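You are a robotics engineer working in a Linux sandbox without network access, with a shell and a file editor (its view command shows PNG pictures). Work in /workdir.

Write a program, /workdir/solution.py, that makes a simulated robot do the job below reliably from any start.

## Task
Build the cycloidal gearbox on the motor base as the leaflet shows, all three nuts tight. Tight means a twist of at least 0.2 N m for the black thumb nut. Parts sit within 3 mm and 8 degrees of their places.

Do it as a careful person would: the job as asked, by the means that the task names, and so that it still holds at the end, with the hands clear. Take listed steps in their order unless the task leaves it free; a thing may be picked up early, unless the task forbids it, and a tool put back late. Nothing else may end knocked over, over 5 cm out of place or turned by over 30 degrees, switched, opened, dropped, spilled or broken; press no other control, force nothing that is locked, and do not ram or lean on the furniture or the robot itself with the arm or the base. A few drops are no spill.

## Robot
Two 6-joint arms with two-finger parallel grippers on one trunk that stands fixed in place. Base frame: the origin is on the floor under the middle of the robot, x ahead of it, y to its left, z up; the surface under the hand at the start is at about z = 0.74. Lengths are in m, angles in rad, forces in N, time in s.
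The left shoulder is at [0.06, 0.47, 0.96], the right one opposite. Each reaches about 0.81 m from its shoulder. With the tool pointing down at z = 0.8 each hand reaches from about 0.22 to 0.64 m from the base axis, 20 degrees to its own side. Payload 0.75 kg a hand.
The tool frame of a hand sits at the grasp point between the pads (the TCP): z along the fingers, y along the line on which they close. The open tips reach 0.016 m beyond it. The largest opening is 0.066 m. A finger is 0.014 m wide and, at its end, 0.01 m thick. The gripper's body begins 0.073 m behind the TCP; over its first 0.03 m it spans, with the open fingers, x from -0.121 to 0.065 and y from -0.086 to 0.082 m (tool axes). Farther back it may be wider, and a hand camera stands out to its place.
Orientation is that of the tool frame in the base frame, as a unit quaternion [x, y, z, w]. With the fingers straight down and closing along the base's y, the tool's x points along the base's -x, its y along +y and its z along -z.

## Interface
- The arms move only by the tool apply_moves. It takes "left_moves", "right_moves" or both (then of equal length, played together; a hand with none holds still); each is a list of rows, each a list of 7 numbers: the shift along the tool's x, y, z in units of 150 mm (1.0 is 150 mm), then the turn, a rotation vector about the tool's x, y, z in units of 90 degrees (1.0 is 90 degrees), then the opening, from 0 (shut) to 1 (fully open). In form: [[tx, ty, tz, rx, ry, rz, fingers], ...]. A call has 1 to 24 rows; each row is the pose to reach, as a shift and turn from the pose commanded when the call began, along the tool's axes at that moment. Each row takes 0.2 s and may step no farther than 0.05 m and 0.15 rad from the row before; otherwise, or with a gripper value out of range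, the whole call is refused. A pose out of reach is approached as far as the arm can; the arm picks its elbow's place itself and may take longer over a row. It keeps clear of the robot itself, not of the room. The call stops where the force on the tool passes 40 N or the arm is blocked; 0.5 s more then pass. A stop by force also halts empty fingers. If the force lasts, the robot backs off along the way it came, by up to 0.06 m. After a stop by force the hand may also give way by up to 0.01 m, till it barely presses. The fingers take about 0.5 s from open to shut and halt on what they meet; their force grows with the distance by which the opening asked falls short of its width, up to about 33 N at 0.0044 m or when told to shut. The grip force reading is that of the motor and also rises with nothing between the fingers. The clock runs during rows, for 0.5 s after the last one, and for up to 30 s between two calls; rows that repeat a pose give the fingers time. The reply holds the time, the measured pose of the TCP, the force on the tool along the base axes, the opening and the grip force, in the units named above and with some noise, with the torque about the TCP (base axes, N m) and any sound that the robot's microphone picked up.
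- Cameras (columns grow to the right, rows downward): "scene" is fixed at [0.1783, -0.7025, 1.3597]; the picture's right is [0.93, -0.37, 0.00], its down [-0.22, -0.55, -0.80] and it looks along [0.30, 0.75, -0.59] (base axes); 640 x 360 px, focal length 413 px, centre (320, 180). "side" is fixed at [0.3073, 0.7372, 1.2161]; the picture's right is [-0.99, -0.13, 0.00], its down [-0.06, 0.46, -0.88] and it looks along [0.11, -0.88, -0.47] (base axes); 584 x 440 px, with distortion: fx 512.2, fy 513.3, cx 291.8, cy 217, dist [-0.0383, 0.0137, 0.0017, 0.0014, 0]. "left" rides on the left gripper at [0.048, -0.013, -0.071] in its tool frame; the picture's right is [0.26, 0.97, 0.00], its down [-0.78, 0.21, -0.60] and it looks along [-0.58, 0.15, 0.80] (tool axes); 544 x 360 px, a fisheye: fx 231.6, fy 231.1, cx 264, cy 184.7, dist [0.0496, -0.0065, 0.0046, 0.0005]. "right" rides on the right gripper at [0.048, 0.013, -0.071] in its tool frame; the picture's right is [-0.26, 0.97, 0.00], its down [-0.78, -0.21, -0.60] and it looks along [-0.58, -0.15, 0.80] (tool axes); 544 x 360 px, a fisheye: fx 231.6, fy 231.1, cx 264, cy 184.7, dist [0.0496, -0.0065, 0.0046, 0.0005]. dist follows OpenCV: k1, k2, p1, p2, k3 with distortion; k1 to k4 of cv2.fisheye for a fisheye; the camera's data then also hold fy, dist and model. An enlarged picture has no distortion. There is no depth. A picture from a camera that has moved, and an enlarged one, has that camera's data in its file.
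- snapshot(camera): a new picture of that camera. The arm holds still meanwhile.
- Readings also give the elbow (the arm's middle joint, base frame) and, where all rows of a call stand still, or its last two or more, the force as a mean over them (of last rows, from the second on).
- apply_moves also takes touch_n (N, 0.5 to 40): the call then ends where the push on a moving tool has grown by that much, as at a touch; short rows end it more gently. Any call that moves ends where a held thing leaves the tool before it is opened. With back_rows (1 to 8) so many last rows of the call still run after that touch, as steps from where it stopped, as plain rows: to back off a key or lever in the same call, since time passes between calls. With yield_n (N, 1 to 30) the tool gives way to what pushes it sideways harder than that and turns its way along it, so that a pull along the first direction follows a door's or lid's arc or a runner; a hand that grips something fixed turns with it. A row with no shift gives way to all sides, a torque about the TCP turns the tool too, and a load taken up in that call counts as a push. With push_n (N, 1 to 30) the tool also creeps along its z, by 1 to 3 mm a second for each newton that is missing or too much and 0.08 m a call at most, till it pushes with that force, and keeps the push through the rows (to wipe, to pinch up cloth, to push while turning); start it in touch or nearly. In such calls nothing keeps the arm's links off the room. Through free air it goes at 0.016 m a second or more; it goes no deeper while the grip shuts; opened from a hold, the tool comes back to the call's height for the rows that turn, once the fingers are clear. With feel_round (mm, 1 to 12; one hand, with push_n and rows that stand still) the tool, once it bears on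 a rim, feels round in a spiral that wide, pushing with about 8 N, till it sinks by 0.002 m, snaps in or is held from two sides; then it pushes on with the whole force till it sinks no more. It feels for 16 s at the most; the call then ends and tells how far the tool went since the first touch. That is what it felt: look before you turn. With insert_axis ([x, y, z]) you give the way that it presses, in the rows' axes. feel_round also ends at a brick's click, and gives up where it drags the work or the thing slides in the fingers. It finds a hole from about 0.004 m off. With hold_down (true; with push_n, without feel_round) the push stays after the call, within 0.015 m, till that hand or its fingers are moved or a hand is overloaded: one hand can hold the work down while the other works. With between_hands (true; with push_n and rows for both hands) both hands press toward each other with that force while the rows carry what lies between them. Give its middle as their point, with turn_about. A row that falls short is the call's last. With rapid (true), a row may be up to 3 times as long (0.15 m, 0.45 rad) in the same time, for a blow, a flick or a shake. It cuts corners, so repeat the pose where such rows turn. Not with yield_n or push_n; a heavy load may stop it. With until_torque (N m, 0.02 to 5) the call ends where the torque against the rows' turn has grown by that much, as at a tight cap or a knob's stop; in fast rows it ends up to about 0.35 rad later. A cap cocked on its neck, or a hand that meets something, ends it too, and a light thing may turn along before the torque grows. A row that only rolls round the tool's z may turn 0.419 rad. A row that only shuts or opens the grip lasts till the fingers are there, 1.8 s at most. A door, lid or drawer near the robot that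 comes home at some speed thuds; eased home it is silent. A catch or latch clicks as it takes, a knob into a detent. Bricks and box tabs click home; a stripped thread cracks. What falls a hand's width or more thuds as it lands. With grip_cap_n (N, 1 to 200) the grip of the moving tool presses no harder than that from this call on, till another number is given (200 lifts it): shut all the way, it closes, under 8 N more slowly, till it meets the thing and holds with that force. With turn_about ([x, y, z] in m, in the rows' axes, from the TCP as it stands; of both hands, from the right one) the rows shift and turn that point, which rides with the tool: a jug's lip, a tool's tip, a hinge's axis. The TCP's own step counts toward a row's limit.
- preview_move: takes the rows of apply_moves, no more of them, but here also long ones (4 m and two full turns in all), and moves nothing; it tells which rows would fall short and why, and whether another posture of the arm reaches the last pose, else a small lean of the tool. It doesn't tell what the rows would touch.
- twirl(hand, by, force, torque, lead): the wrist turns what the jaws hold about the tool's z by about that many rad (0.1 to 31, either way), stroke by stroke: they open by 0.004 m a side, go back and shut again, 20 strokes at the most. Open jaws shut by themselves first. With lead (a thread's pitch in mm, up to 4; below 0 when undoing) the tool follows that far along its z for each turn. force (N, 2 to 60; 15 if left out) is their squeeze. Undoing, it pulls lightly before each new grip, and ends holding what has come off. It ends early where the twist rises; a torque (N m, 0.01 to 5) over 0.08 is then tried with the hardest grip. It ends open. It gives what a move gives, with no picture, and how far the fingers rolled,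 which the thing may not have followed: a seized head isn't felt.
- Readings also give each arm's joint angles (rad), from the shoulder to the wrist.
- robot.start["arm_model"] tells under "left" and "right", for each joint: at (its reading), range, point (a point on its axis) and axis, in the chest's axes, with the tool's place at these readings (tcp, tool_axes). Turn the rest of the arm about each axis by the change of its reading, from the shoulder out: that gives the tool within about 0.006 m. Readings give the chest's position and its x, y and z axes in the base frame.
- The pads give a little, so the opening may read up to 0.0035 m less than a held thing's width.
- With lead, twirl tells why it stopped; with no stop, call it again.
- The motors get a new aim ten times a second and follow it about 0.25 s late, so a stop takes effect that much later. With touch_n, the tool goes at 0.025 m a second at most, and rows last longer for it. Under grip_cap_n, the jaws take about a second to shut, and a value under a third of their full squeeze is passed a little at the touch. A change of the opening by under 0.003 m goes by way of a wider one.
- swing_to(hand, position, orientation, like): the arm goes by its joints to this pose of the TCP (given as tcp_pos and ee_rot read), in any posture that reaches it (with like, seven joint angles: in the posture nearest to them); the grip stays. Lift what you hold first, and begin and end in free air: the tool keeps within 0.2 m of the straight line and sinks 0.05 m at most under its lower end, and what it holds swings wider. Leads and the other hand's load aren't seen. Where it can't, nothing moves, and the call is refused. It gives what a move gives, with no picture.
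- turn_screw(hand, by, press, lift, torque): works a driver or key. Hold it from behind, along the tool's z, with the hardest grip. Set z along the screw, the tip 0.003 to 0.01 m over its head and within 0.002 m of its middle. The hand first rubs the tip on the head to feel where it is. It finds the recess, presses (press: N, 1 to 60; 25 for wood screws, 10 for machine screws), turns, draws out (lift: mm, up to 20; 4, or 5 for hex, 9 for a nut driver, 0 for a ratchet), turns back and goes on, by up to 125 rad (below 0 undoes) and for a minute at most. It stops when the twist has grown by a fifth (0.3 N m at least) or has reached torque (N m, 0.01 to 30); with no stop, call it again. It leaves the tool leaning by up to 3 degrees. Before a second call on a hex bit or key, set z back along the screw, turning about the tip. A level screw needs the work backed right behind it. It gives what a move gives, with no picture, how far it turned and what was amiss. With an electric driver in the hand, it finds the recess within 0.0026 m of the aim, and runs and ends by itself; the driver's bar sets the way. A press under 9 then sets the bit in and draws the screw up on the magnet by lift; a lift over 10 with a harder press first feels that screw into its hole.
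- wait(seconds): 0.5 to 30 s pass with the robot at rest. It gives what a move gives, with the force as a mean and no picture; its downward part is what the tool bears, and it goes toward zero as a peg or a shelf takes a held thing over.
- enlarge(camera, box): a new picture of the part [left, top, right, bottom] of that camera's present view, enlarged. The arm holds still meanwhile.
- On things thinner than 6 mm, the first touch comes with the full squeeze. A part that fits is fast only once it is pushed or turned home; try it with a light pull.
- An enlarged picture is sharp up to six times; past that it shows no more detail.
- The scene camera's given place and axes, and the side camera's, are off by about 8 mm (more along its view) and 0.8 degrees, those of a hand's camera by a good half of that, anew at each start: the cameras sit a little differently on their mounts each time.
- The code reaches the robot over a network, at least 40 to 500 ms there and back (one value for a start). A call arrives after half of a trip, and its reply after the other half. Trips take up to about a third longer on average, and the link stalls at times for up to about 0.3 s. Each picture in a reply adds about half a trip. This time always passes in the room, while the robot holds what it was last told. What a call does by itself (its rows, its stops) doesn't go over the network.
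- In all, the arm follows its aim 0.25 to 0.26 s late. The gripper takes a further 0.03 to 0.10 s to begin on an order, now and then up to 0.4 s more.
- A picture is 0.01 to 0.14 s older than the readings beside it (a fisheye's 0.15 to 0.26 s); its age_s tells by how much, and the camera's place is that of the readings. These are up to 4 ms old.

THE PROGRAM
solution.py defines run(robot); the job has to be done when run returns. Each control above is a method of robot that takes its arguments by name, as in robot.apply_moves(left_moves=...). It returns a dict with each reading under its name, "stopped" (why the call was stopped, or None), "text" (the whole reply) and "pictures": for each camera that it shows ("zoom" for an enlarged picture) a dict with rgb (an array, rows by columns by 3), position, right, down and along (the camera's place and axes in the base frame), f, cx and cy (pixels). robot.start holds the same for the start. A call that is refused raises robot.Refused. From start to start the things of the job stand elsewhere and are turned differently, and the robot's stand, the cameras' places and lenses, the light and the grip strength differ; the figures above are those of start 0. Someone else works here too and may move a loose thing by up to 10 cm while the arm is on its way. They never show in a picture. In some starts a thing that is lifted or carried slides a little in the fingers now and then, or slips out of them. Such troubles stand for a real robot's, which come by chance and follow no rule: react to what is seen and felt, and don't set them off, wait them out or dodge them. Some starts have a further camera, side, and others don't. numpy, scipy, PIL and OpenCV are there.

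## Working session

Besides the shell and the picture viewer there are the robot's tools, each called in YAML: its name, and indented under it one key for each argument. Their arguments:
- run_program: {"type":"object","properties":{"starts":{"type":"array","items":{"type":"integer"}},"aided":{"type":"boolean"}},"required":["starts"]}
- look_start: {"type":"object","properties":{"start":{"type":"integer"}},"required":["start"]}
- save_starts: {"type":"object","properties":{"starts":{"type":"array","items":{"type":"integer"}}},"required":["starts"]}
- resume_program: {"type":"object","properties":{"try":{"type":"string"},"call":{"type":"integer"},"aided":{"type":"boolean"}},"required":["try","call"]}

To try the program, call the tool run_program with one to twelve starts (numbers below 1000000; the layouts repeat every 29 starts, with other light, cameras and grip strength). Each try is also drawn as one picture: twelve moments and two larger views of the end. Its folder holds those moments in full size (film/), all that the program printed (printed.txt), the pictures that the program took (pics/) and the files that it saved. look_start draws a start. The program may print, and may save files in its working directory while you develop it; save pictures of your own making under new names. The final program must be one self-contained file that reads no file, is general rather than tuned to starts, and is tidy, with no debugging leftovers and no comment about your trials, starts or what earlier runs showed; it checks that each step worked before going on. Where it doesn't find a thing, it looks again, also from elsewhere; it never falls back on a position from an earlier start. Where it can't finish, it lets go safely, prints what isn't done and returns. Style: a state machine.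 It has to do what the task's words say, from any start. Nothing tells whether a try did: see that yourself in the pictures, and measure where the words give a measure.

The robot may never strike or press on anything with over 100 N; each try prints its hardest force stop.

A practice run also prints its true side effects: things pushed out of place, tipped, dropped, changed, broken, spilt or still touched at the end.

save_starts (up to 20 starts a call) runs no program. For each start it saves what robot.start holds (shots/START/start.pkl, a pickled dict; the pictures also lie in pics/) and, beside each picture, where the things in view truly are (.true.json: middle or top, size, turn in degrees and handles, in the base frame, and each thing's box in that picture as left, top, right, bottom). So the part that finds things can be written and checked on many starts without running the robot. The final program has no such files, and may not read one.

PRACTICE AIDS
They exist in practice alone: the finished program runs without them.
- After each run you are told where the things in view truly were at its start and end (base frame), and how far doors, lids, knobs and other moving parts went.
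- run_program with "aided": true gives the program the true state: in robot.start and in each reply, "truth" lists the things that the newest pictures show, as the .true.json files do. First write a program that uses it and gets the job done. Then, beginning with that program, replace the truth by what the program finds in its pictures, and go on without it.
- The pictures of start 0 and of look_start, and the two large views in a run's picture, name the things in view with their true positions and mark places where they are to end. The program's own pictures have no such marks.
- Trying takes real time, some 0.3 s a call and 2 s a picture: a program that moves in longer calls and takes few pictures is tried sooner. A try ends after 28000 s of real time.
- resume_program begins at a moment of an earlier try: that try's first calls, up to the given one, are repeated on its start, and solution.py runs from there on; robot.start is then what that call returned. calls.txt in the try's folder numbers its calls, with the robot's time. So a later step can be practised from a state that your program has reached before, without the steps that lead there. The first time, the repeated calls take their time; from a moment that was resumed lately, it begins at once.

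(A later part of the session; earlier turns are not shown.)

View /workdir/runs/050_start32/film.png

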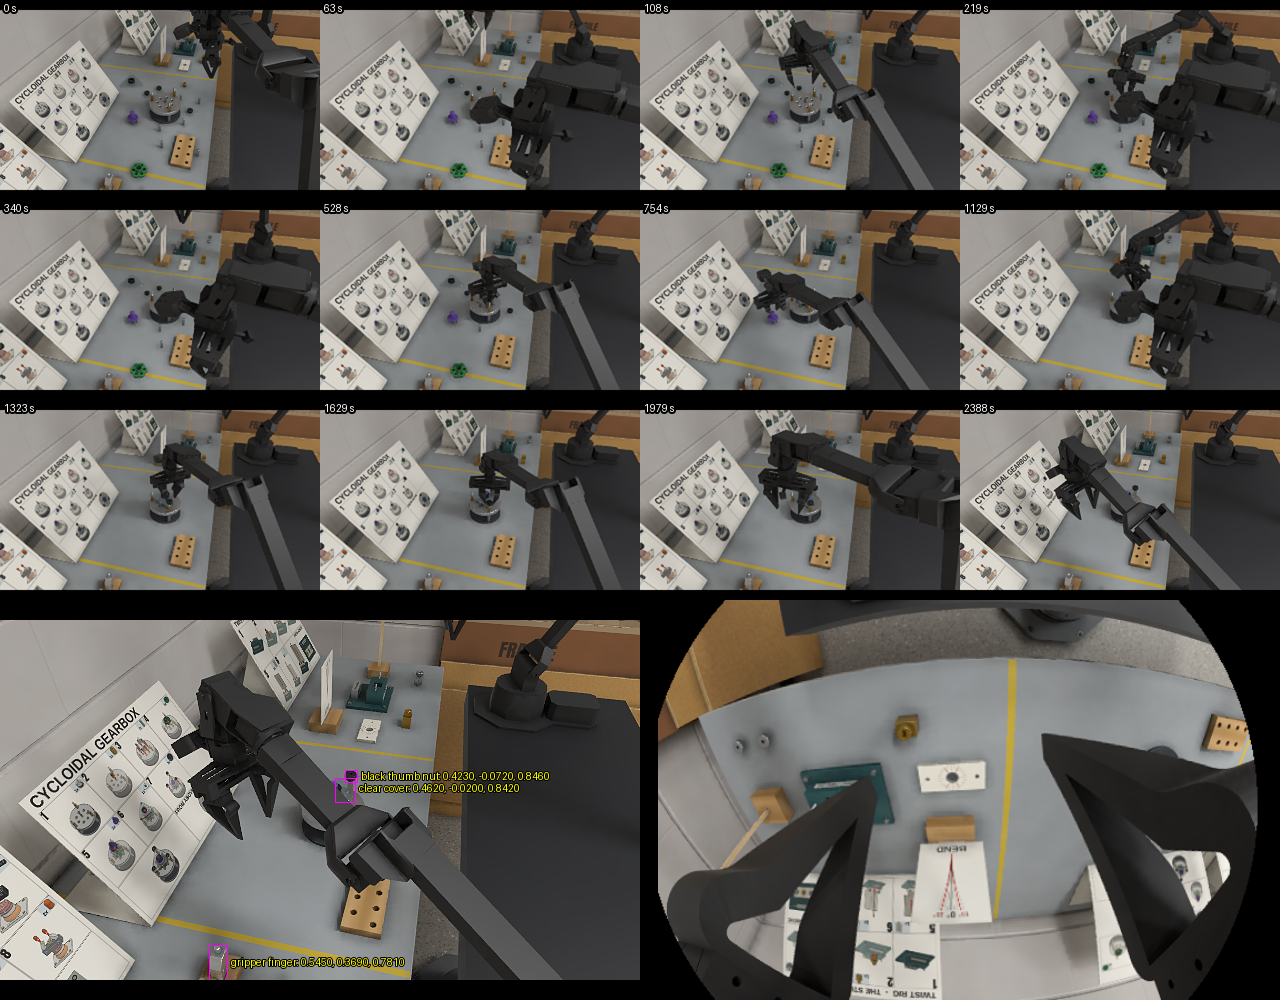

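```bash
cd /workdir; cat src/g_job.py
```

```text
# ---------------------------------------------------------------- the job

# Camera places for the left arm, mirrored for the right: to find the base, and from the base to learn the arm's errors.
FIRST_EYES = np.array([[0.2, 0.05, 1.1], [0.26, 0.16, 1.12], [0.24, -0.06, 1.08]])
ROUND_EYES = np.array([[-0.21, 0.19, 0.27], [-0.03, 0.3, 0.27], [0.11, 0.2, 0.26],
                       [-0.13, -0.03, 0.2], [-0.06, 0.13, 0.17]])
# From the middle of the station, with the hand's heading and tilt: to look over the table.
TABLE_EYES = [([-0.11, 0.1, 0.28], 0.0, -0.12), ([0.03, 0.13, 0.28], 0.3, -0.05),
              ([0.08, 0.33, 0.28], -1.4, 0.0), ([-0.04, 0.33, 0.28], -1.7, 0.0)]
SURE, LIKELY = 0.6, 0.42
CRAMPED = 15
SETBACKS_PER_PART, STOPS_PER_PART = 12, 10
# The opening round a nut and the angles of the strokes: to run it down, and to tighten it.
SPINNING_WIDTH, LONG_STROKE = 0.036, 5.35
TIGHTENING_WIDTH, SHORT_STROKE = 0.044, 1.4
MOST_STROKES = 45
# The readings of the twist in a short stroke, and in N m those of a nut that bears on the cover or is tight.
READINGS, BEARING, TIGHT = 11, 0.15, 0.22


class Job:
    """The state machine. Each state is a method that returns the next one."""

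    def __init__(self, robot):
        self.robot = robot
        self.arms = [Arm(robot, name) for name in ("right", "left")]
        self.steps = leaflet_steps()
        self.gearbox = base_shape()
        self.base = self.view = self.seen = self.station = self.clutter = None
        self.views, self.close_ups, self.loose, self.built = [], [], [], []
        self.refuted, self.mishaps, self.twists = [], [], []
        self.losses = {kind: [] for kind in KINDS}
        self.thing = self.seat = self.route = self.grip = self.held = self.goal = self.height = None
        self.unchecked = False
        self.setbacks = self.stops = self.surveys = self.sunk = self.strokes = 0

    def run(self):
        state = self.prepare
        while state:
            try:
                state = state()
            except (Trouble, self.robot.Refused) as trouble:
                print("Setback:", trouble)
                self.setbacks += 1
                state = self.recover if self.setbacks <= SETBACKS_PER_PART else self.give_up

    # States: getting to know the station.

    def prepare(self):
        """Learns where the base is and how each arm errs."""
        for arm in self.arms:
            self.arm = arm
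            arm.swing(arm.rest_pose())
            arm.parked = True
        for arm in self.arms:
            self.use(arm)
            self.calibrate_arm(arm)
            self.overlook(arm, self.base.p)
        self.station = self.base.p
        return self.take_stock

    def survey(self):
        """Finds the base again and looks over it and the table anew, each time from a little elsewhere."""
        self.surveys += 1
        self.views, self.close_ups = [], []
        for arm in sorted(self.arms, key=lambda other: other is not self.arm):
            self.use(arm)
            arm.opening = 1.0
            for eye in ROUND_EYES[[0, 2]]:
                arm.visit(arm.gaze(self.base.p + eye * [1, arm.side, 1], self.base.p))
                self.views.append((arm, arm.photograph()))
                if len(self.views) == 1:
                    self.relocate_base(self.views[0][1])
                self.take_close_up()
            self.overlook(arm, self.station + np.r_[polar(0.025, 2.4 * self.surveys), 0])
        missing = self.steps and len(self.things(self.steps[0][0].kind)) < len(self.steps[0])
        return self.search_gearbox if missing else self.take_stock

    def search_gearbox(self):
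        """Looks whether the missing part has come to rest on the gearbox, perhaps in a seat."""
        seats = self.steps[0]
        fit = find_on_gearbox(self.close_ups, seats, self.base, placed(self.gearbox.solids, self.base))
        found = clearest(seats[0].kind, [(fit.certainty, fit.pose)], self.refuted, 0.55)
        if not found:
            return self.take_stock
        for seat in seats:
            if seat.holds(self.base.inverse() @ fit.pose):
                self.seat, self.goal, self.unchecked = seat, seat.pose, True
                return self.revisit
        self.loose.append(Thing(seats[0].kind, seats[0].kind.settled(fit.pose)))
        return self.take_stock

    def take_stock(self):
        """Finds the parts that are still needed in the wide views. One that has caused a setback may have toppled."""
        top = TableTop([arm.register(view) for arm, view in self.views], self.station, placed(BASE_DRUMS, self.base))
        self.clutter = top.clutter
        for kind in KINDS:
            known = [thing for thing in self.things(kind) if thing.pose.p[2] < TABLE + PLATE / 2]
            before, self.loose = self.occupied(), [thing for thing in self.loose if thing not in known]
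            wanted = sum(seat.kind is kind for step in self.steps for seat in step) - len(self.things(kind))
            if wanted > 0:
                sought = self.setbacks > 0 and kind is self.steps[0][0].kind
                matches = [(1.1, thing.pose) for thing in known] + top.standing(kind, self.occupied())
                matches += top.lying(kind, before, self.losses[kind]) if sought else []
                self.loose += clearest(kind, matches, self.refuted, 0.6 if sought else 0.9)[:wanted]
        if self.unchecked and len(self.things(self.seat.kind)) < len(self.steps[0]):
            return self.revisit
        self.unchecked = False
        return self.choose

    # States: fetching a part.

    def choose(self):
        """Pairs the parts of the leaflet's next step with their seats, and takes the easiest pair.

        A part that has fallen onto the gearbox goes first, one that has toppled on the table last."""
        if not self.steps:
            return self.finish
        seats = self.steps[0]
        kind = seats[0].kind
        things = self.things(kind)
        if not things:
            raise Trouble("no %s is found" % kind.name)
        things = ([thing for thing in things if thing.pose.p[2] > TABLE + PLATE / 2]
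                  or [thing for thing in things if not thing.toppled] or things)
        starts = [self.stance(thing) for thing in things]
        routes = [Route(self.arms, self.room(), kind, self.base @ seat.pose) for seat in seats]
        costs = np.array([[min((start.costs + route.seat.prospects()).min(), 6) + 0.01 * min(start.costs.min(), 99)
                           for route in routes] for start in starts])
        row, column = min(zip(*linear_sum_assignment(costs)), key=lambda pair: costs[pair])
        self.thing, self.seat, self.route = things[row], seats[column], routes[column]
        start = self.clear_the_way(starts[row])
        try:
            arm, self.grip = self.planner().choose_grip(start)
        except Trouble:
            self.refute()
            raise
        self.use(arm)
        return self.approach

    def approach(self):
        """Looks at the part from just above. What that shows may call for another grip, and so another look."""
        for _ in range(4):
            self.arm.opening = open_width(self.thing.kind, self.grip.R[2, 1]) / SPAN
            self.arm.travel(self.over_thing(max(0.02, 0.062 - self.thing.kind.height)))
            self.examine(0.015, fit_fallen if self.surveys else fit_resting)
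            arm, self.grip = self.planner().choose_grip(self.stance(self.thing), self.arm)
            if arm is self.arm and length(self.over_thing(0).minus(arm.tool)[3:]) < 0.2:
                return self.take
            self.use(arm)
        raise Trouble("the %s looks different from each side" % self.thing.kind.name)

    def take(self):
        """Takes a last look and grips the part. It is round there, so its turn need not move the hand."""
        arm, thing, before = self.arm, self.thing, self.thing.pose
        arm.go((self.over_thing(0.007), 0.05))
        self.examine(0.005, fit_resting)
        self.grip = Pose(R=rot_z(-(before.inverse() @ thing.pose).yaw)) @ self.grip
        arm.descend(self.over_thing(0.005), thing.pose @ self.grip, 0.02)
        arm.set_width(0)
        if not arm.grips(thing.kind.grip_width):
            self.refute()
            raise Trouble("the fingers do not close on the %s" % thing.kind.name)
        self.loose.remove(thing)
        self.held, self.sunk, self.strokes = squared(arm.tool.inverse() @ thing.pose), 0, 0
        arm.lift(0.04)
        return self.bring

    def bring(self):
        """Sees how the part lies in the fingers, and carries it to where that grip serves best."""
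        self.check_hold()
        spin, self.goal = self.planner().choose_goal(self.arm, self.held.inverse())
        if spin is None:
            self.arm.travel(self.holding(self.goal, 0.06))
            return self.set_down
        self.goal = self.seat.pose @ spin
        self.arm.travel(self.holding(self.base @ self.goal, max(0.066, self.seat.entry + 0.015) - self.goal.p[2]))
        return self.insert

    def set_down(self):
        """Puts the part on the table, to be gripped anew."""
        kind, before = self.thing.kind, self.held
        self.check_hold()
        self.goal = self.goal @ Pose(R=rot_z((before.inverse() @ self.held).yaw))
        if self.touch_down(self.goal) > 0.007:
            raise Trouble("the %s does not reach the table" % kind.name)
        self.loose.append(Thing(kind, kind.settled(self.goal)))
        self.let_go(OPEN_BY)
        self.stops += 1
        if self.stops > STOPS_PER_PART:
            raise Trouble("no grip on the %s serves" % kind.name)
        return self.choose

    # States: building a part in.

    def insert(self):
        """Lines the part up with its seat by sight, and lowers it."""
        arm, height = self.arm, self.seat.entry - self.goal.p[2]
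        arm.go((self.holding(self.sight(with_hold=True) @ self.goal, height + 0.007), 0.025))
        self.lower(self.sight() @ self.goal, height + 0.003)
        held, seat = self.held, self.sight(with_hold=True) @ self.goal
        short = max((seat.inverse() @ arm.tool @ way).p[2] for way in (held, self.held))
        if short > self.seat.drop:
            raise Trouble("the %s stops %.0f mm short of its seat" % (self.thing.kind.name, short / MM))
        self.unchecked = True
        self.let_go(RELEASE_BY)
        return self.inspect

    def inspect(self):
        fit = self.measure()
        if self.height > self.goal.p[2] + 0.7 * self.seat.drop:
            self.loose.append(Thing(self.seat.kind, fit.pose))
            self.unchecked = False
            raise Trouble("the %s does not stay down on its seat" % self.seat.kind.name)
        return self.screw if self.seat.kind is NUT else self.complete

    def revisit(self):
        """Looks at a seat from another side, after a setback with its part."""
        stance = Stance(self.arms, self.room(), self.seat.kind, self.base @ self.goal, is_seat=True)
        costs = stance.costs + 0.5 * np.cos(HEADINGS - 2.1 * self.setbacks)
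        which, row, column = np.unravel_index(costs.argmin(), costs.shape)
        self.use(self.arms[which])
        self.arm.opening = (self.seat.kind.grip_width + 2 * OPEN_BY) / SPAN
        self.arm.travel((stance.pose @ grip_on(self.seat.kind, HEADINGS[column], TILTS[row])).shifted(UP * 0.06))
        return self.inspect

    def screw(self):
        """Runs the nut down toward the cover with long strokes of the wrist and a light grip."""
        spanner = self.approach_nut(SPINNING_WIDTH, 0)
        arm, before, sink = self.arm, self.height, LONG_STROKE / (2 * np.pi) * NUT_PITCH
        count = int((self.thread_left() - spanner.spinning_ends()) / sink)
        if count < 1:
            return self.tighten
        arm.descend(spanner.spinning().shifted(UP * 0.02), spanner.spinning(), 0.03)
        arm.steady()
        wound = spanner.spinning() @ Pose(R=rot_z(-LONG_STROKE / 2))
        for stroke in range(count):
            arm.roll(-LONG_STROKE * (1 if stroke else 0.5))
            if length(arm.tool.p - wound.p) > 0.0025:
                arm.settle(wound)
                arm.steady()
            self.grip_nut(14)
            self.sunk += sink
            arm.roll(LONG_STROKE)
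            arm.set_width(SPINNING_WIDTH)
        arm.roll(-LONG_STROKE / 2)
        arm.lift(0.025)
        self.measure()
        if before - self.height < 0.3 * count * sink - 0.0003:
            raise Trouble("the nut does not run down its stud")
        return self.screw if self.thread_left() - spanner.spinning_ends() > sink else self.tighten

    def tighten(self):
        """Turns the nut a short stroke with the hardest grip, until the twist has stood high for a while."""
        spanner = self.approach_nut(TIGHTENING_WIDTH, SHORT_STROKE / 2)
        arm, sink, highest = self.arm, SHORT_STROKE / (2 * np.pi) * NUT_PITCH, max(self.twists, default=0)
        strain = np.clip(np.subtract(self.twists, BEARING), 0, 0.08).sum()
        if strain > 2 and highest >= TIGHT and self.height < NUT_HOME + 0.0015:
            print("A nut is tight, at a twist of %.2f N m." % highest)
            return self.complete
        self.strokes += 1
        if self.strokes > MOST_STROKES:
            raise Trouble("the nut does not get tight")
        stages = 1 if self.thread_left() > 1.5 * sink and highest < BEARING else READINGS
        angles = np.linspace(-0.5, 0.5, stages + 1) * SHORT_STROKE
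        arm.descend(spanner.tightening(angles[0]).shifted(UP * 0.02), spanner.tightening(angles[0]), 0.1)
        arm.steady()
        self.grip_nut(200)
        self.sunk += sink
        for start, end in zip(angles, angles[1:]):
            rows = (4 if max(self.twists, default=0) > BEARING else 1) * READINGS // stages
            arm.sweep([spanner.tightening(angle) for angle in np.linspace(start, end, rows + 1)])
            self.twists.append(arm.twist())
        arm.set_width(TIGHTENING_WIDTH)
        arm.go((spanner.tightening(end).shifted(UP * 0.02), 0.05), (spanner.hovering(), 0.1))
        return self.tighten

    def complete(self):
        pose = self.goal.shifted(UP * (NUT_HOME - self.goal.p[2])) if self.seat.kind is NUT else self.goal
        self.built.append(Thing(self.seat.kind, pose))
        self.gearbox.include(self.seat.kind.shape, pose)
        self.steps[0].remove(self.seat)
        self.steps = [step for step in self.steps if step]
        self.setbacks, self.stops, self.unchecked, self.mishaps, self.twists = 0, 0, False, [], []
        return self.choose

    # States: setbacks and the end.

    def recover(self):
        """Gets the hand clear and picks the job up where it stands."""
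        self.mishaps.append(self.arm.tool)
        self.twists = []
        self.back_off()
        if self.station is None:
            return self.prepare
        if self.held:
            return self.bring if self.setbacks % 3 else self.put_aside
        return self.revisit if self.unchecked and self.setbacks % 3 else self.survey

    def put_aside(self):
        """Puts what the hand holds down on a free place, by feel."""
        if self.held:
            self.route.avoid_seat(self.stance(self.thing))
            goal = self.planner().choose_goal(self.arm, self.held.inverse())[1]
            self.arm.travel(self.holding(goal, 0.06))
            self.touch_down(goal)
            self.let_go(OPEN_BY)
        return self.survey

    def give_up(self):
        for action in (self.back_off, self.put_aside, self.back_off, *(arm.park for arm in self.arms)):
            try:
                action()
            except (Trouble, self.robot.Refused) as trouble:
                print("While stopping:", trouble)
        print("Not done:",
              ", ".join("%d x %s" % (len(step), step[0].kind.name) for step in self.steps) or "clearing the hands")

    def finish(self):
        for arm in self.arms:
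            self.arm = arm
            arm.park()
        print("The gearbox is built and its three nuts are tight.")

    # Looking.

    def calibrate_arm(self, arm):
        """Finds the base and sights it, and the fingers, from all round."""
        mirror = np.array([1, arm.side, 1])
        for eye in FIRST_EYES:
            arm.visit(arm.gaze(eye * mirror, self.base.p if self.base else [0.45, -0.03, 0.8], 0.15), 1.0)
            if not arm.sighted("fingers"):
                self.learn(*find_fingers(arm), "fingers")
            self.views.append((arm, arm.photograph()))
            ring = find_ring(self.views[-1][1])
            view = arm.photograph((ring.p, 0.075))
            self.learn(view, fit_base(view, ring), "base")
            if arm.sighted("base"):
                break
        else:
            raise Trouble("the motor base is not found")
        for eye in ROUND_EYES:
            arm.visit(arm.gaze(self.base.p + eye * mirror, self.base.p))
            if arm.sighted("fingers") < 2:
                self.learn(*find_fingers(arm), "fingers")
            self.views.append((arm, arm.photograph()))
            view = arm.photograph((self.base.p, 0.085))
            self.learn(view, fit_roughly_known(view, BASE, [self.base], 0.04), "base")
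        if arm.sighted("base") < 4 or not arm.sighted("fingers"):
            raise Trouble("the %s camera does not see well enough" % arm.name)

    def learn(self, view, fit, landmark):
        if fit.score > SURE and fit.count > (200 if landmark == "base" else 60):
            self.arm.note(view, fit, landmark)
            if landmark == "base":
                self.base = calibrate(self.arms, self.base or fit.pose)
            else:
                calibrate([self.arm], self.base or Pose())

    def overlook(self, arm, middle):
        for eye, heading, tilt in TABLE_EYES:
            arm.visit(arm.eye_at(middle + np.multiply(eye, [1, arm.side, 1]), leaning(heading * arm.side, tilt)))
            self.views.append((arm, arm.photograph()))

    def relocate_base(self, wide_view):
        fit = fit_roughly_known(self.arm.photograph((self.base.p, 0.085)), self.gearbox, [self.base], 0.012)
        if fit.score < SURE:
            guess = scan(self.gearbox, [wide_view], [self.base], grid(0.13, 0.004), 0.003)[0]
            turns = [guess @ Pose(R=rot_z(angle)) for angle in np.arange(0, 2 * np.pi, 0.06)]
            moved = fit_roughly_known(self.arm.photograph((guess.p, 0.085)), self.gearbox, turns, 0.009)
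            fit = moved if moved.score > fit.score + 0.05 else fit
        if fit.score < LIKELY:
            raise Trouble("the motor base is not found")
        self.base = standing(fit.pose.p, fit.pose.yaw)

    def take_close_up(self):
        """Keeps a view of the gearbox, placed by the gearbox itself, in which only the edges of other things count."""
        view = self.arm.photograph((self.base.p + UP * 0.015, 0.08))
        fit = fit_roughly_known(view, self.gearbox, [self.base], 0.012)
        if fit.score > LIKELY:
            view.pose = self.base @ fit.pose.inverse() @ view.pose
        view.discount(self.gearbox, self.base)
        self.close_ups.append(view)

    def examine(self, reach, fitter):
        thing = self.thing
        fit = fitter(self.arm.photograph(thing.ball(reach)), thing, reach, placed(self.gearbox.solids, self.base))
        if fit.score < max(thing.kind.share, SURE * (fit.pose.lean > 0.4)):
            self.refute()
            raise Trouble("the %s is not where it was seen" % thing.kind.name)
        thing.pose = thing.kind.settled(fit.pose)

    def refute(self):
        self.loose.remove(self.thing)
        self.refuted.append(self.thing)

    def check_hold(self, view=None):
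        """Makes sure that the part is still in the fingers, and measures how it lies there."""
        arm, kind = self.arm, self.thing.kind
        if not arm.grips(kind.grip_width):
            raise Trouble("the %s is not in the fingers" % kind.name)
        view = view or arm.photograph(Thing(kind, arm.tool @ self.held).ball(0.01))
        if kind.radius < kind.grip_width / 2 + MM:
            view = arm.between_fingers(view)
        skew = 0.05 if self.thing.toppled else 0.01
        fit = fit_gripped(view, kind, arm.tool, self.held, placed(self.gearbox.solids, self.base), skew)
        if fit.score < min(kind.share, LIKELY):
            raise Trouble("the %s is not seen in the fingers" % kind.name)
        self.held = arm.tool.inverse() @ fit.pose

    def sight(self, with_hold=False):
        """Takes one picture of the gearbox and of what the hand holds. Returns the base's pose in it."""
        arm, balls, solids = self.arm, [(self.base.p + UP * 0.01, 0.062)], []
        if self.held:
            balls.append(Thing(self.thing.kind, arm.tool @ self.held).ball(0.0))
        self.view = arm.photograph(*balls)
        if with_hold:
            self.check_hold(self.view)
        if self.held:
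            solids = placed(self.thing.kind.shape.solids + np.array([0, 0, 0.0015, 0, 0]), arm.tool @ self.held)
        fit = fit_gearbox(self.view, self.gearbox, self.base, solids)
        if fit.score < LIKELY:
            raise Trouble("the base is not where it was seen")
        self.base = standing(fit.pose.p, fit.pose.yaw)
        return fit.pose

    def measure(self):
        """Fits the part on its seat, and so finds its height over the base."""
        self.seen = self.sight()
        fit = fit_seated(self.view, self.seat.kind, self.seen @ self.goal, placed(self.gearbox.solids, self.seen))
        if fit.score < min(self.seat.kind.share, LIKELY):
            raise Trouble("the %s is not seen on its seat" % self.seat.kind.name)
        self.height = self.seen.inverse()(fit.pose.p)[2]
        return fit

    # Helpers.

    def things(self, kind):
        return [thing for thing in self.loose if thing.kind is kind]

    def occupied(self, *without):
        """Points all over the gearbox and the loose parts."""
        on_base = np.concatenate([rings(BASE_DRUMS), *(thing.points() for thing in self.built)])
        return np.concatenate([self.base(on_base), *(thing.points() for thing in self.loose if thing not in without)])

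    def room(self, *without):
        return Room(self.station, np.r_[self.occupied(*without), self.clutter], self.mishaps)

    def planner(self):
        return Righting(self.arms, self.room(self.thing), self.thing) if self.thing.toppled else self.route

    def stance(self, thing):
        return Stance(self.arms, self.room(thing), thing.kind, thing.pose)

    def cramp(self, thing, *without):
        """The cost of the easiest grip on a part, were some others not there."""
        room = self.room(thing, *without)
        if thing.toppled:
            return min(way[0] for way in Righting(self.arms, room, thing).grips(thing.pose))
        return Stance(self.arms, room, thing.kind, thing.pose).costs.min()

    def clear_the_way(self, stance):
        """Where a loose neighbour hems the chosen part in, that one is moved first. Returns the stance to grip."""
        thing = self.thing
        cramp = self.cramp(thing) if thing.toppled else stance.costs.min()
        near = [other for other in self.loose if other is not thing and length(other.pose.p - thing.pose.p) < 0.12]
        cost, other = cheapest((self.cramp(thing, other) + self.cramp(other), other)
                               for other in near if cramp > CRAMPED)
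        if cost >= min(cramp - 5, 40):
            return stance
        seat = next(seat for step in self.steps for seat in step if seat.kind is other.kind)
        self.thing, self.route = other, Route(self.arms, self.room(), other.kind, self.base @ seat.pose)
        stance = self.stance(other)
        self.route.avoid_seat(stance)
        return stance

    def use(self, arm):
        """Only one arm is over the table at a time."""
        if arm is not self.arm:
            self.arm.park()
        self.arm = arm

    def over_thing(self, clearance):
        """The gripping pose, raised till the fingertips are so far over the part."""
        tool = self.thing.pose @ self.grip
        return tool.shifted(UP * (self.thing.points()[:, 2].max() + clearance - tool(TIP * MM)[2]))

    def holding(self, pose, height):
        """The tool's pose that holds the part so far over a pose."""
        return pose.shifted(height * (pose.R[:, 2] if pose.lean < 0.1 else UP)) @ self.held.inverse()

    def lower(self, pose, height):
        """Lowers the part from a height to a little under its seat, in short stages as long as it follows.

        Where it sticks on the way, a small circle eases it in."""
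        circle = np.c_[np.r_[polar(0.0025, np.arange(10) * np.pi / 4), [[0, 0]]], np.zeros(11)]
        self.arm.go((self.holding(pose, height), 0.01))
        for stage in np.linspace(height, -0.003, int((height + 0.003) / 0.0055) + 2)[1:]:
            miss = self.arm.go((self.holding(pose, stage), 0.015))[2]
            if min(miss, stage + miss) > 0.003:
                miss = self.arm.go(*((self.holding(pose.shifted(shift), stage), 0.01) for shift in circle))[2]
            if miss > 0.005:
                return

    def touch_down(self, pose):
        """Lowers the part till it meets something. Returns at what height over the pose that was."""
        self.arm.go((self.holding(pose, 0.016), 0.05))
        for stage in np.arange(0.008, -0.01, -0.004):
            miss = self.arm.go((self.holding(pose, stage), 0.015))[2]
            if miss > 0.003:
                break
        return stage + miss

    def let_go(self, play):
        kind, self.held = self.thing.kind, None
        self.arm.set_width(kind.grip_width + play)
        self.arm.lift(kind.height - kind.grip_height + 0.025)

    def approach_nut(self, width, swing):
        """Goes over the nut on its stud and measures it. Returns the way to turn it."""
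        home = [*self.goal.p[:2], NUT_HOME]
        spanner = Spanner(self.arms, self.base(home), swing)
        self.use(spanner.arm)
        self.arm.opening = width / SPAN
        self.arm.travel(spanner.hovering())
        self.measure()
        spanner.home = self.seen(home)
        return spanner

    def thread_left(self):
        """How far the nut has yet to sink: by the strokes made, unless it is seen to stand clearly higher."""
        return max(self.goal.p[2] - self.sunk, self.height - 0.0005) - NUT_HOME

    def grip_nut(self, force):
        self.arm.set_width(0, force)
        if not self.arm.grips(NUT.grip_width):
            raise Trouble("the fingers do not close on the nut")

    def back_off(self):
        """Lets go of anything but a part that is being carried, and raises the hand."""
        arm = self.arm
        arm.read(self.robot.wait(seconds=0.5))
        if self.held and not arm.grips(self.thing.kind.grip_width):
            self.held = None
            self.losses[self.thing.kind].append(arm.tool.p)
        if not self.held and arm.opening == 0:
            arm.set_width(arm.width + 0.008)
        arm.withdraw()


def run(robot):
    Job(robot).run()
```

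```bash
cd /workdir; cat src/d_arm.py
```

```text
# ---------------------------------------------------------------- one arm

class Trouble(Exception):
    """A step did not go as it should."""


class Arm:
    """One arm: its readings, a model of their errors, and moves that allow for joint friction."""

    LOW = np.array([-3.0, -1.75, 0.32, -2.9, 0.1, -2.98])
    HIGH = np.array([3.0, 1.215, 2.9, 2.9, 2.15, 2.98])
    MARGIN = np.array([0.14, 0.025, 0.14, 0.14, 0.1, 0.14])
    # The root's shift and turn, joint offsets, sag under gravity, the camera's shift and turn.
    ERROR_SPREAD = np.r_[[0.003] * 3, 0.004, 0.004, 0.03, 0.02, 0.02, [0.05] * 3,
                         0.001, 0.002, 0.005, 0.005, [0.006] * 3, [0.008] * 3]
    # How far the command leads a joint whose angle grows or shrinks, and the part that grows with its load.
    LEAD = np.array([[2, -1, 0, 3, 2, 3], [-2, -14, 0, -3, -5, -3]]) / 1000
    LEAD_BY_LOAD = np.array([[0, -0.5, 0, 0, 0, 0], [0, -3.5, -3.0, 0, 0, 0]]) / 1000
    CRUISE = 0.94
    # The front and the top of the trunk's deck, which the robot keeps its hands clear of.
    DECK = np.array([0.18, 0.833])

    def __init__(self, robot, name):
        self.robot, self.name, self.side = robot, name, SIDES[name]
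        self.signs = np.array([-self.side, 1, 1, -self.side, 1, -self.side])
        self.shoulder = np.add(robot.start["chest position"], robot.start["arm_model"][name]["point"][1])
        self.lens = robot.start["pictures"][name]
        self.errors = np.zeros(len(self.ERROR_SPREAD))
        self.sightings = []
        self.opening = 1.0
        self.parked = False
        self.read(robot.start)
        self.aim = self.q.copy()

    # Readings and their errors.

    def read(self, reply):
        """Takes the joint angles from a reply, refined by the more exact reading of the tool's pose."""
        q = np.array(reply[self.name + "_joint angles"])[[0, 1, 3, 4, 5, 6]] * self.signs
        tool = Pose(reply[self.name + "_tcp_pos"], Rotation.from_quat(reply[self.name + "_ee_rot"]).as_matrix())
        weights = np.repeat([6.0, 0.75], 3)
        slopes = jacobian(self.shoulder, q) * weights[:, None]
        gap = tool.minus(chain(self.shoulder, q)[0]) * weights
        self.q = q + np.linalg.solve(slopes.T @ slopes + np.eye(6), slopes.T @ gap)
        self.width = reply[self.name + "_width"]
        self.torque = np.array(reply[self.name + "_ft_torque"])
        self.fell_short = "out of reach" in reply["text"]
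        if reply.get("stopped"):
            raise Trouble(reply["stopped"])

    def grips(self, width):
        return abs(self.width + 0.001 - width) < 0.0035

    def twist(self):
        """The twist that resists a clockwise turn of what the hand grips, by the lesser of two readings."""
        axis = self.tool.R[:, 2]
        return min(self.torque[2], self.torque @ axis / axis[2])

    def offsets(self, q, errors):
        return np.r_[0, errors[6:11]] + np.r_[0, errors[11:15], 0] * gravity_torques(q)

    def root(self, errors):
        return Pose(self.shoulder).nudged(errors[:6])

    def tool_at(self, q, errors=None):
        errors = self.errors if errors is None else errors
        return self.root(errors) @ chain(np.zeros(3), q + self.offsets(q, errors))[0]

    def mount(self, errors=None):
        return camera_mount(self.side).nudged((self.errors if errors is None else errors)[15:])

    @property
    def tool(self):
        return self.tool_at(self.q)

    def joints_for(self, tool):
        """The readings at which the tool truly has this pose, or None where the arm cannot take it."""
        q = solve_joints(np.zeros(3), self.root(self.errors).inverse() @ tool)
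        if q is None:
            return None
        q = wrap(q - self.offsets(q, self.errors))
        return q if (q > self.LOW).all() and (q < self.HIGH).all() else None

    def strain(self, tool):
        """How awkward a pose is: steeply more near the deck, without end near a joint's limit or a stretched elbow."""
        q = self.joints_for(tool)
        if q is None or (q < self.LOW + self.MARGIN).any() or (q > self.HIGH - self.MARGIN).any():
            return np.inf
        excess = np.array([q[1] - 1.05, 0.95 - q[2], 0.7 - q[2], abs(q[3]), 0.6 - q[4], abs(q[5])])
        gaps = chain(self.shoulder, q)[0](SKIN)[:, ::2] - self.DECK
        gap = (length(np.maximum(gaps, 0)) + np.minimum(gaps.max(1), 0)).min()
        return np.maximum(excess, 0) ** 2 @ [30, 3, 40, 0.3, 4, 0.03] + np.exp(min((0.008 - gap) / 0.003, 9))

    def heading(self, point):
        return np.arctan2(*(point - self.shoulder)[1::-1])

    def within_reach(self, tool):
        """The joints for this pose, drawn toward the shoulder as far as need be."""
        inward = -np.r_[polar(1, self.heading(tool.p)), 0]
        for distance in np.arange(0, 0.4, 0.003):
            q = self.joints_for(tool.shifted(inward * distance))
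            if q is not None:
                return q
        raise Trouble("the %s arm cannot take a pose" % self.name)

    def note(self, view, fit, landmark):
        """Keeps a sighting of the base, or of the fingers, for the calibration."""
        axes = np.kron(np.eye(2), view.pose.R)
        floor = np.diag(np.repeat([2e-4, 1e-3], 3) ** 2)
        spread = np.linalg.inv(axes.T @ fit.information @ axes + np.eye(6)) + floor
        weights = np.linalg.cholesky(np.linalg.inv(spread)).T
        self.sightings.append((view.q, landmark, view.pose.inverse() @ fit.pose, weights))

    def sighted(self, landmark):
        return sum(sighting[1] == landmark for sighting in self.sightings)

    def misfits(self, errors, base):
        """How far each sighting is from what these errors imply, in its own spreads."""
        camera = self.mount(errors).inverse()
        rows = [errors / self.ERROR_SPREAD]
        for q, landmark, seen, weights in self.sightings:
            thing = self.tool_at(q, errors).inverse() @ base if landmark == "base" else Pose()
            rows.append(weights @ (camera @ thing).minus(seen))
        return np.concatenate(rows)

    # Pictures.

    def photograph(self, *balls):
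        """An enlargement that holds these (centre, radius) balls, or with none the camera's whole view."""
        reply = (self.robot.enlarge(camera=self.name, box=self.frame(balls)) if balls
                 else self.robot.snapshot(camera=self.name))
        picture, = reply["pictures"].values()
        view = View(picture, Pose())
        view.q, view.width = self.q, self.width
        view.turn = turn_of((chain(self.shoulder, self.q)[0] @ camera_mount(self.side)).R.T @ picture_pose(picture).R)
        return self.register(view)

    def register(self, view):
        """Gives a view the pose that the error model now implies, and masks the fingers in it."""
        tool = self.tool_at(view.q)
        view.pose = tool @ self.mount() @ Pose(R=turn(view.turn if length(view.turn) > 0.01 else np.zeros(3)))
        view.covered[:] = 0
        for hull in finger_hulls(view.width):
            view.cover(tool(hull))
        return view

    def between_fingers(self, view):
        """The view for what lies wholly between the fingers: only the one on the camera's side can hide that."""
        view = copy.copy(view)
        view.covered = np.zeros_like(view.covered)
        view.cover(self.tool(finger_hull(view.width, -self.side)), 2)
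        return view

    def frame(self, balls):
        lens = View(self.lens, self.tool @ self.mount())
        points = np.concatenate([centre + radius * np.r_[lens.pose.R.T, -lens.pose.R.T] for centre, radius in balls])
        pixels = np.clip(lens.project(points), 0, lens.size)
        low, high = pixels.min(0), pixels.max(0)
        half = min(max((high - low).max() / 2 + 3, 35), 150)
        middle = np.clip((low + high) / 2, half, lens.size - half)
        return [int(v) for v in np.r_[middle - half, middle + half]]

    def gaze(self, eye, target, lower=0.0):
        """The tool pose that has the camera at eye and the target just over the gap between the fingertips."""
        ray, gap = np.subtract(target, eye), UP * 0.03 - self.mount().p
        tilt = np.arctan2(length(ray[:2]), -ray[2]) - np.arctan2(-gap[0], gap[2]) + lower
        level = leaning(0, tilt) @ gap
        return self.eye_at(eye, leaning(np.arctan2(ray[1], ray[0]) - np.arctan2(level[1], max(level[0], 0.04)), tilt))

    def eye_at(self, eye, axes):
        return Pose(eye - axes @ self.mount().p, axes)

    # Commands.

    def play(self, steps, openings, **options):
        """Sends poses, given from the commanded one, as the rows of one call."""
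        rows = [[*(step[:3] / 0.15), *(step[3:] / (np.pi / 2)), opening] for step, opening in zip(steps, openings)]
        self.parked, self.opening = False, openings[-1]
        self.read(self.robot.apply_moves(**{self.name + "_moves": np.array(rows).tolist()}, **options))

    def send(self, aims):
        """Plays joint commands, with rows in between where a step would be too long."""
        aims = np.concatenate([self.divide(last, aim) for last, aim in zip([self.aim, *aims], aims)])
        for batch in np.array_split(aims, -(-len(aims) // 22)):
            start = chain(self.shoulder, self.aim)[0].inverse()
            steps = [(start @ chain(self.shoulder, aim)[0]).minus(Pose()) for aim in batch]
            self.play(steps, [self.opening] * len(steps))
            self.aim = batch[-1]
            if self.fell_short:
                raise Trouble("the %s arm falls short of a pose" % self.name)

    def divide(self, start, end):
        """The fewest even steps between two joint commands of which none is too long for a row."""
        for count in itertools.count(1):
            aims = np.linspace(start, end, count + 1)
            tools = [chain(self.shoulder, aim)[0] for aim in aims]
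            steps = np.array([after.minus(before) for before, after in zip(tools, tools[1:])])
            if length(steps[:, :3]).max() < 0.047 and length(steps[:, 3:]).max() < 0.143:
                return aims[1:]

    def swing(self, tool):
        """Goes through free air by the joints. This also makes the command known."""
        q = self.within_reach(tool)
        read = chain(self.shoulder, q)[0]
        self.read(self.robot.swing_to(hand=self.name, position=read.p.tolist(),
                                      orientation=Rotation.from_matrix(read.R).as_quat().tolist(),
                                      like=np.insert(q * self.signs, 2, 0.0).tolist()))
        self.aim = q

    def set_width(self, width, force=200):
        self.play([np.zeros(6)], [min(width / SPAN, 1.0)], grip_cap_n=force)

    def roll(self, angle):
        """Turns the last joint alone."""
        count = int(abs(angle) / 0.41) + 1
        self.play([np.r_[0, 0, 0, 0, 0, angle * (k + 1) / count] for k in range(count)], [self.opening] * count)
        self.aim = self.aim + np.eye(6)[5] * angle

    # Moves.

    def leads(self, q):
        return self.LEAD + self.LEAD_BY_LOAD * gravity_torques(q)

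    def steady(self):
        """Sets each command midway in its joint's friction, so that the arm does not creep."""
        self.send([self.q + self.leads(self.q).mean(0)])

    def sweep(self, poses):
        """Moves the command as from the first of these tool poses through the others."""
        path = np.array([self.within_reach(pose) for pose in poses])
        self.send(list(path[1:] - path[0] + self.aim))

    def follow(self, path):
        """Moves through joint readings, each command leading its joint by the friction."""
        path = np.array([self.q, *path])
        ways, anchor, aims = np.full(6, -1), self.q, []
        for k, q in enumerate(path):
            toward = path[max(k, 1)]
            moving = abs(toward - anchor) > 4e-4
            ways, anchor = np.where(moving, toward < anchor, ways), np.where(moving, toward, anchor)
            aims.append(q + np.where(ways < 0, self.aim - self.q, self.leads(q)[ways, range(6)]))
        self.send(aims + aims[-1:])

    def line(self, start, goal, speed):
        """Joint readings along the straight way between two tool poses, at so many m/s."""
        way = goal.minus(start)
        count = int(max(length(way[:3]), length(way[3:]) * 0.15) / (0.2 * speed)) + 1
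        return [self.within_reach(start.nudged(way * (k + 1) / count)) for k in range(count)]

    def go(self, *legs):
        """Moves straight through (pose, speed) legs and returns by how much the last pose was missed."""
        path, start = [], self.tool
        for goal, speed in legs:
            path, start = path + self.line(start, goal, speed), goal
        self.follow(path)
        return self.tool.minus(start)

    def descend(self, over, goal, speed):
        """Comes down on a pose by way of another one, at which the joints get time to arrive."""
        self.go(*[(over, speed)] * 3, (goal, 0.025))
        self.settle(goal)

    def settle(self, goal):
        """Corrects a small miss. Where friction leaves the tool short, the next try aims a little beyond."""
        miss, beyond = self.tool.p - goal.p, np.zeros(3)
        for tolerance in (0.0022, 0.0028, 0.0033, 0.0038):
            if length(miss) < tolerance:
                return
            self.go((goal.shifted(beyond), 0.015))
            before, miss = miss, self.tool.p - goal.p
            beyond = np.where(miss * before > 0, np.clip(beyond - miss, -0.003, 0.003), 0)
        if length(miss) > 0.005 or miss[2] > 0.004:
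            raise Trouble("the fingers of the %s hand do not get round the part" % self.name)

    def lift(self, height):
        self.go((self.tool.shifted(UP * height), 0.06))

    def travel(self, goal, height=CRUISE, slack=0.009):
        """Goes up to a height, across by the joints, and down to within some slack of a tool pose."""
        def raised(pose):
            return pose.shifted(UP * max(0.0, height - pose.p[2]))

        way = goal.minus(self.tool)
        if length(way[:2]) < 0.012 and length(way[3:]) < 0.2:
            height = max(goal.p[2], self.tool.p[2])
        brake = goal.shifted(UP * np.clip(height - goal.p[2], 0, 0.03))
        for _ in range(2):
            path = self.line(self.tool, raised(self.tool), 0.12)
            end = self.within_reach(raised(goal))
            count = int(max(abs(end - path[-1]) / [0.07, 0.07, 0.08, 0.12, 0.12, 0.13])) + 2
            path += [self.within_reach(raised(self.tool_at(q))) for q in np.linspace(path[-1], end, count)[1:]]
            self.follow(path + self.line(self.tool_at(end), brake, 0.1) + self.line(brake, goal, 0.04))
            miss = self.tool.minus(self.tool_at(self.within_reach(goal)))
            if length(miss[:3] * [1, 1, 0.6]) < slack and length(miss[3:]) < 5.5 * slack:
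                return
            self.withdraw()
        raise Trouble("the %s arm does not arrive" % self.name)

    def visit(self, goal, height=CRUISE):
        """Travels to a pose in free air, which need not be met closely."""
        self.travel(goal, height, 0.025)

    def withdraw(self):
        """Rises straight up without relying on the command, which is unknown after a stop, and resets it."""
        count = max(1, int((self.CRUISE + 0.02 - self.tool.p[2]) / 0.015))
        self.play([np.r_[UP @ self.tool.R * 0.015 * (k + 1), 0, 0, 0] for k in range(count)], [self.opening] * count)
        self.swing(self.tool.shifted(UP * 0.02))

    def rest_pose(self):
        return Pose([0.26, 0.42 * self.side, 1.06], leaning(-0.2 * self.side, 0))

    def park(self):
        if not self.parked:
            self.visit(self.rest_pose(), 1.0)
            self.parked = True


def calibrate(arms, base):
    """Fits the arms' error models and the base's pose to all sightings. Returns that pose."""
    def misfits(x):
        return np.concatenate([arm.misfits(errors, standing(x[:2], x[2]))
                               for arm, errors in zip(arms, np.split(x[3:], len(arms)))])

    x = np.concatenate([base.p[:2], [base.yaw]] + [arm.errors for arm in arms])
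    x = least_squares(misfits, x, x_scale=0.01, max_nfev=15).x
    for arm, errors in zip(arms, np.split(x[3:], len(arms))):
        arm.errors = errors
    return standing(x[:2], x[2])
```

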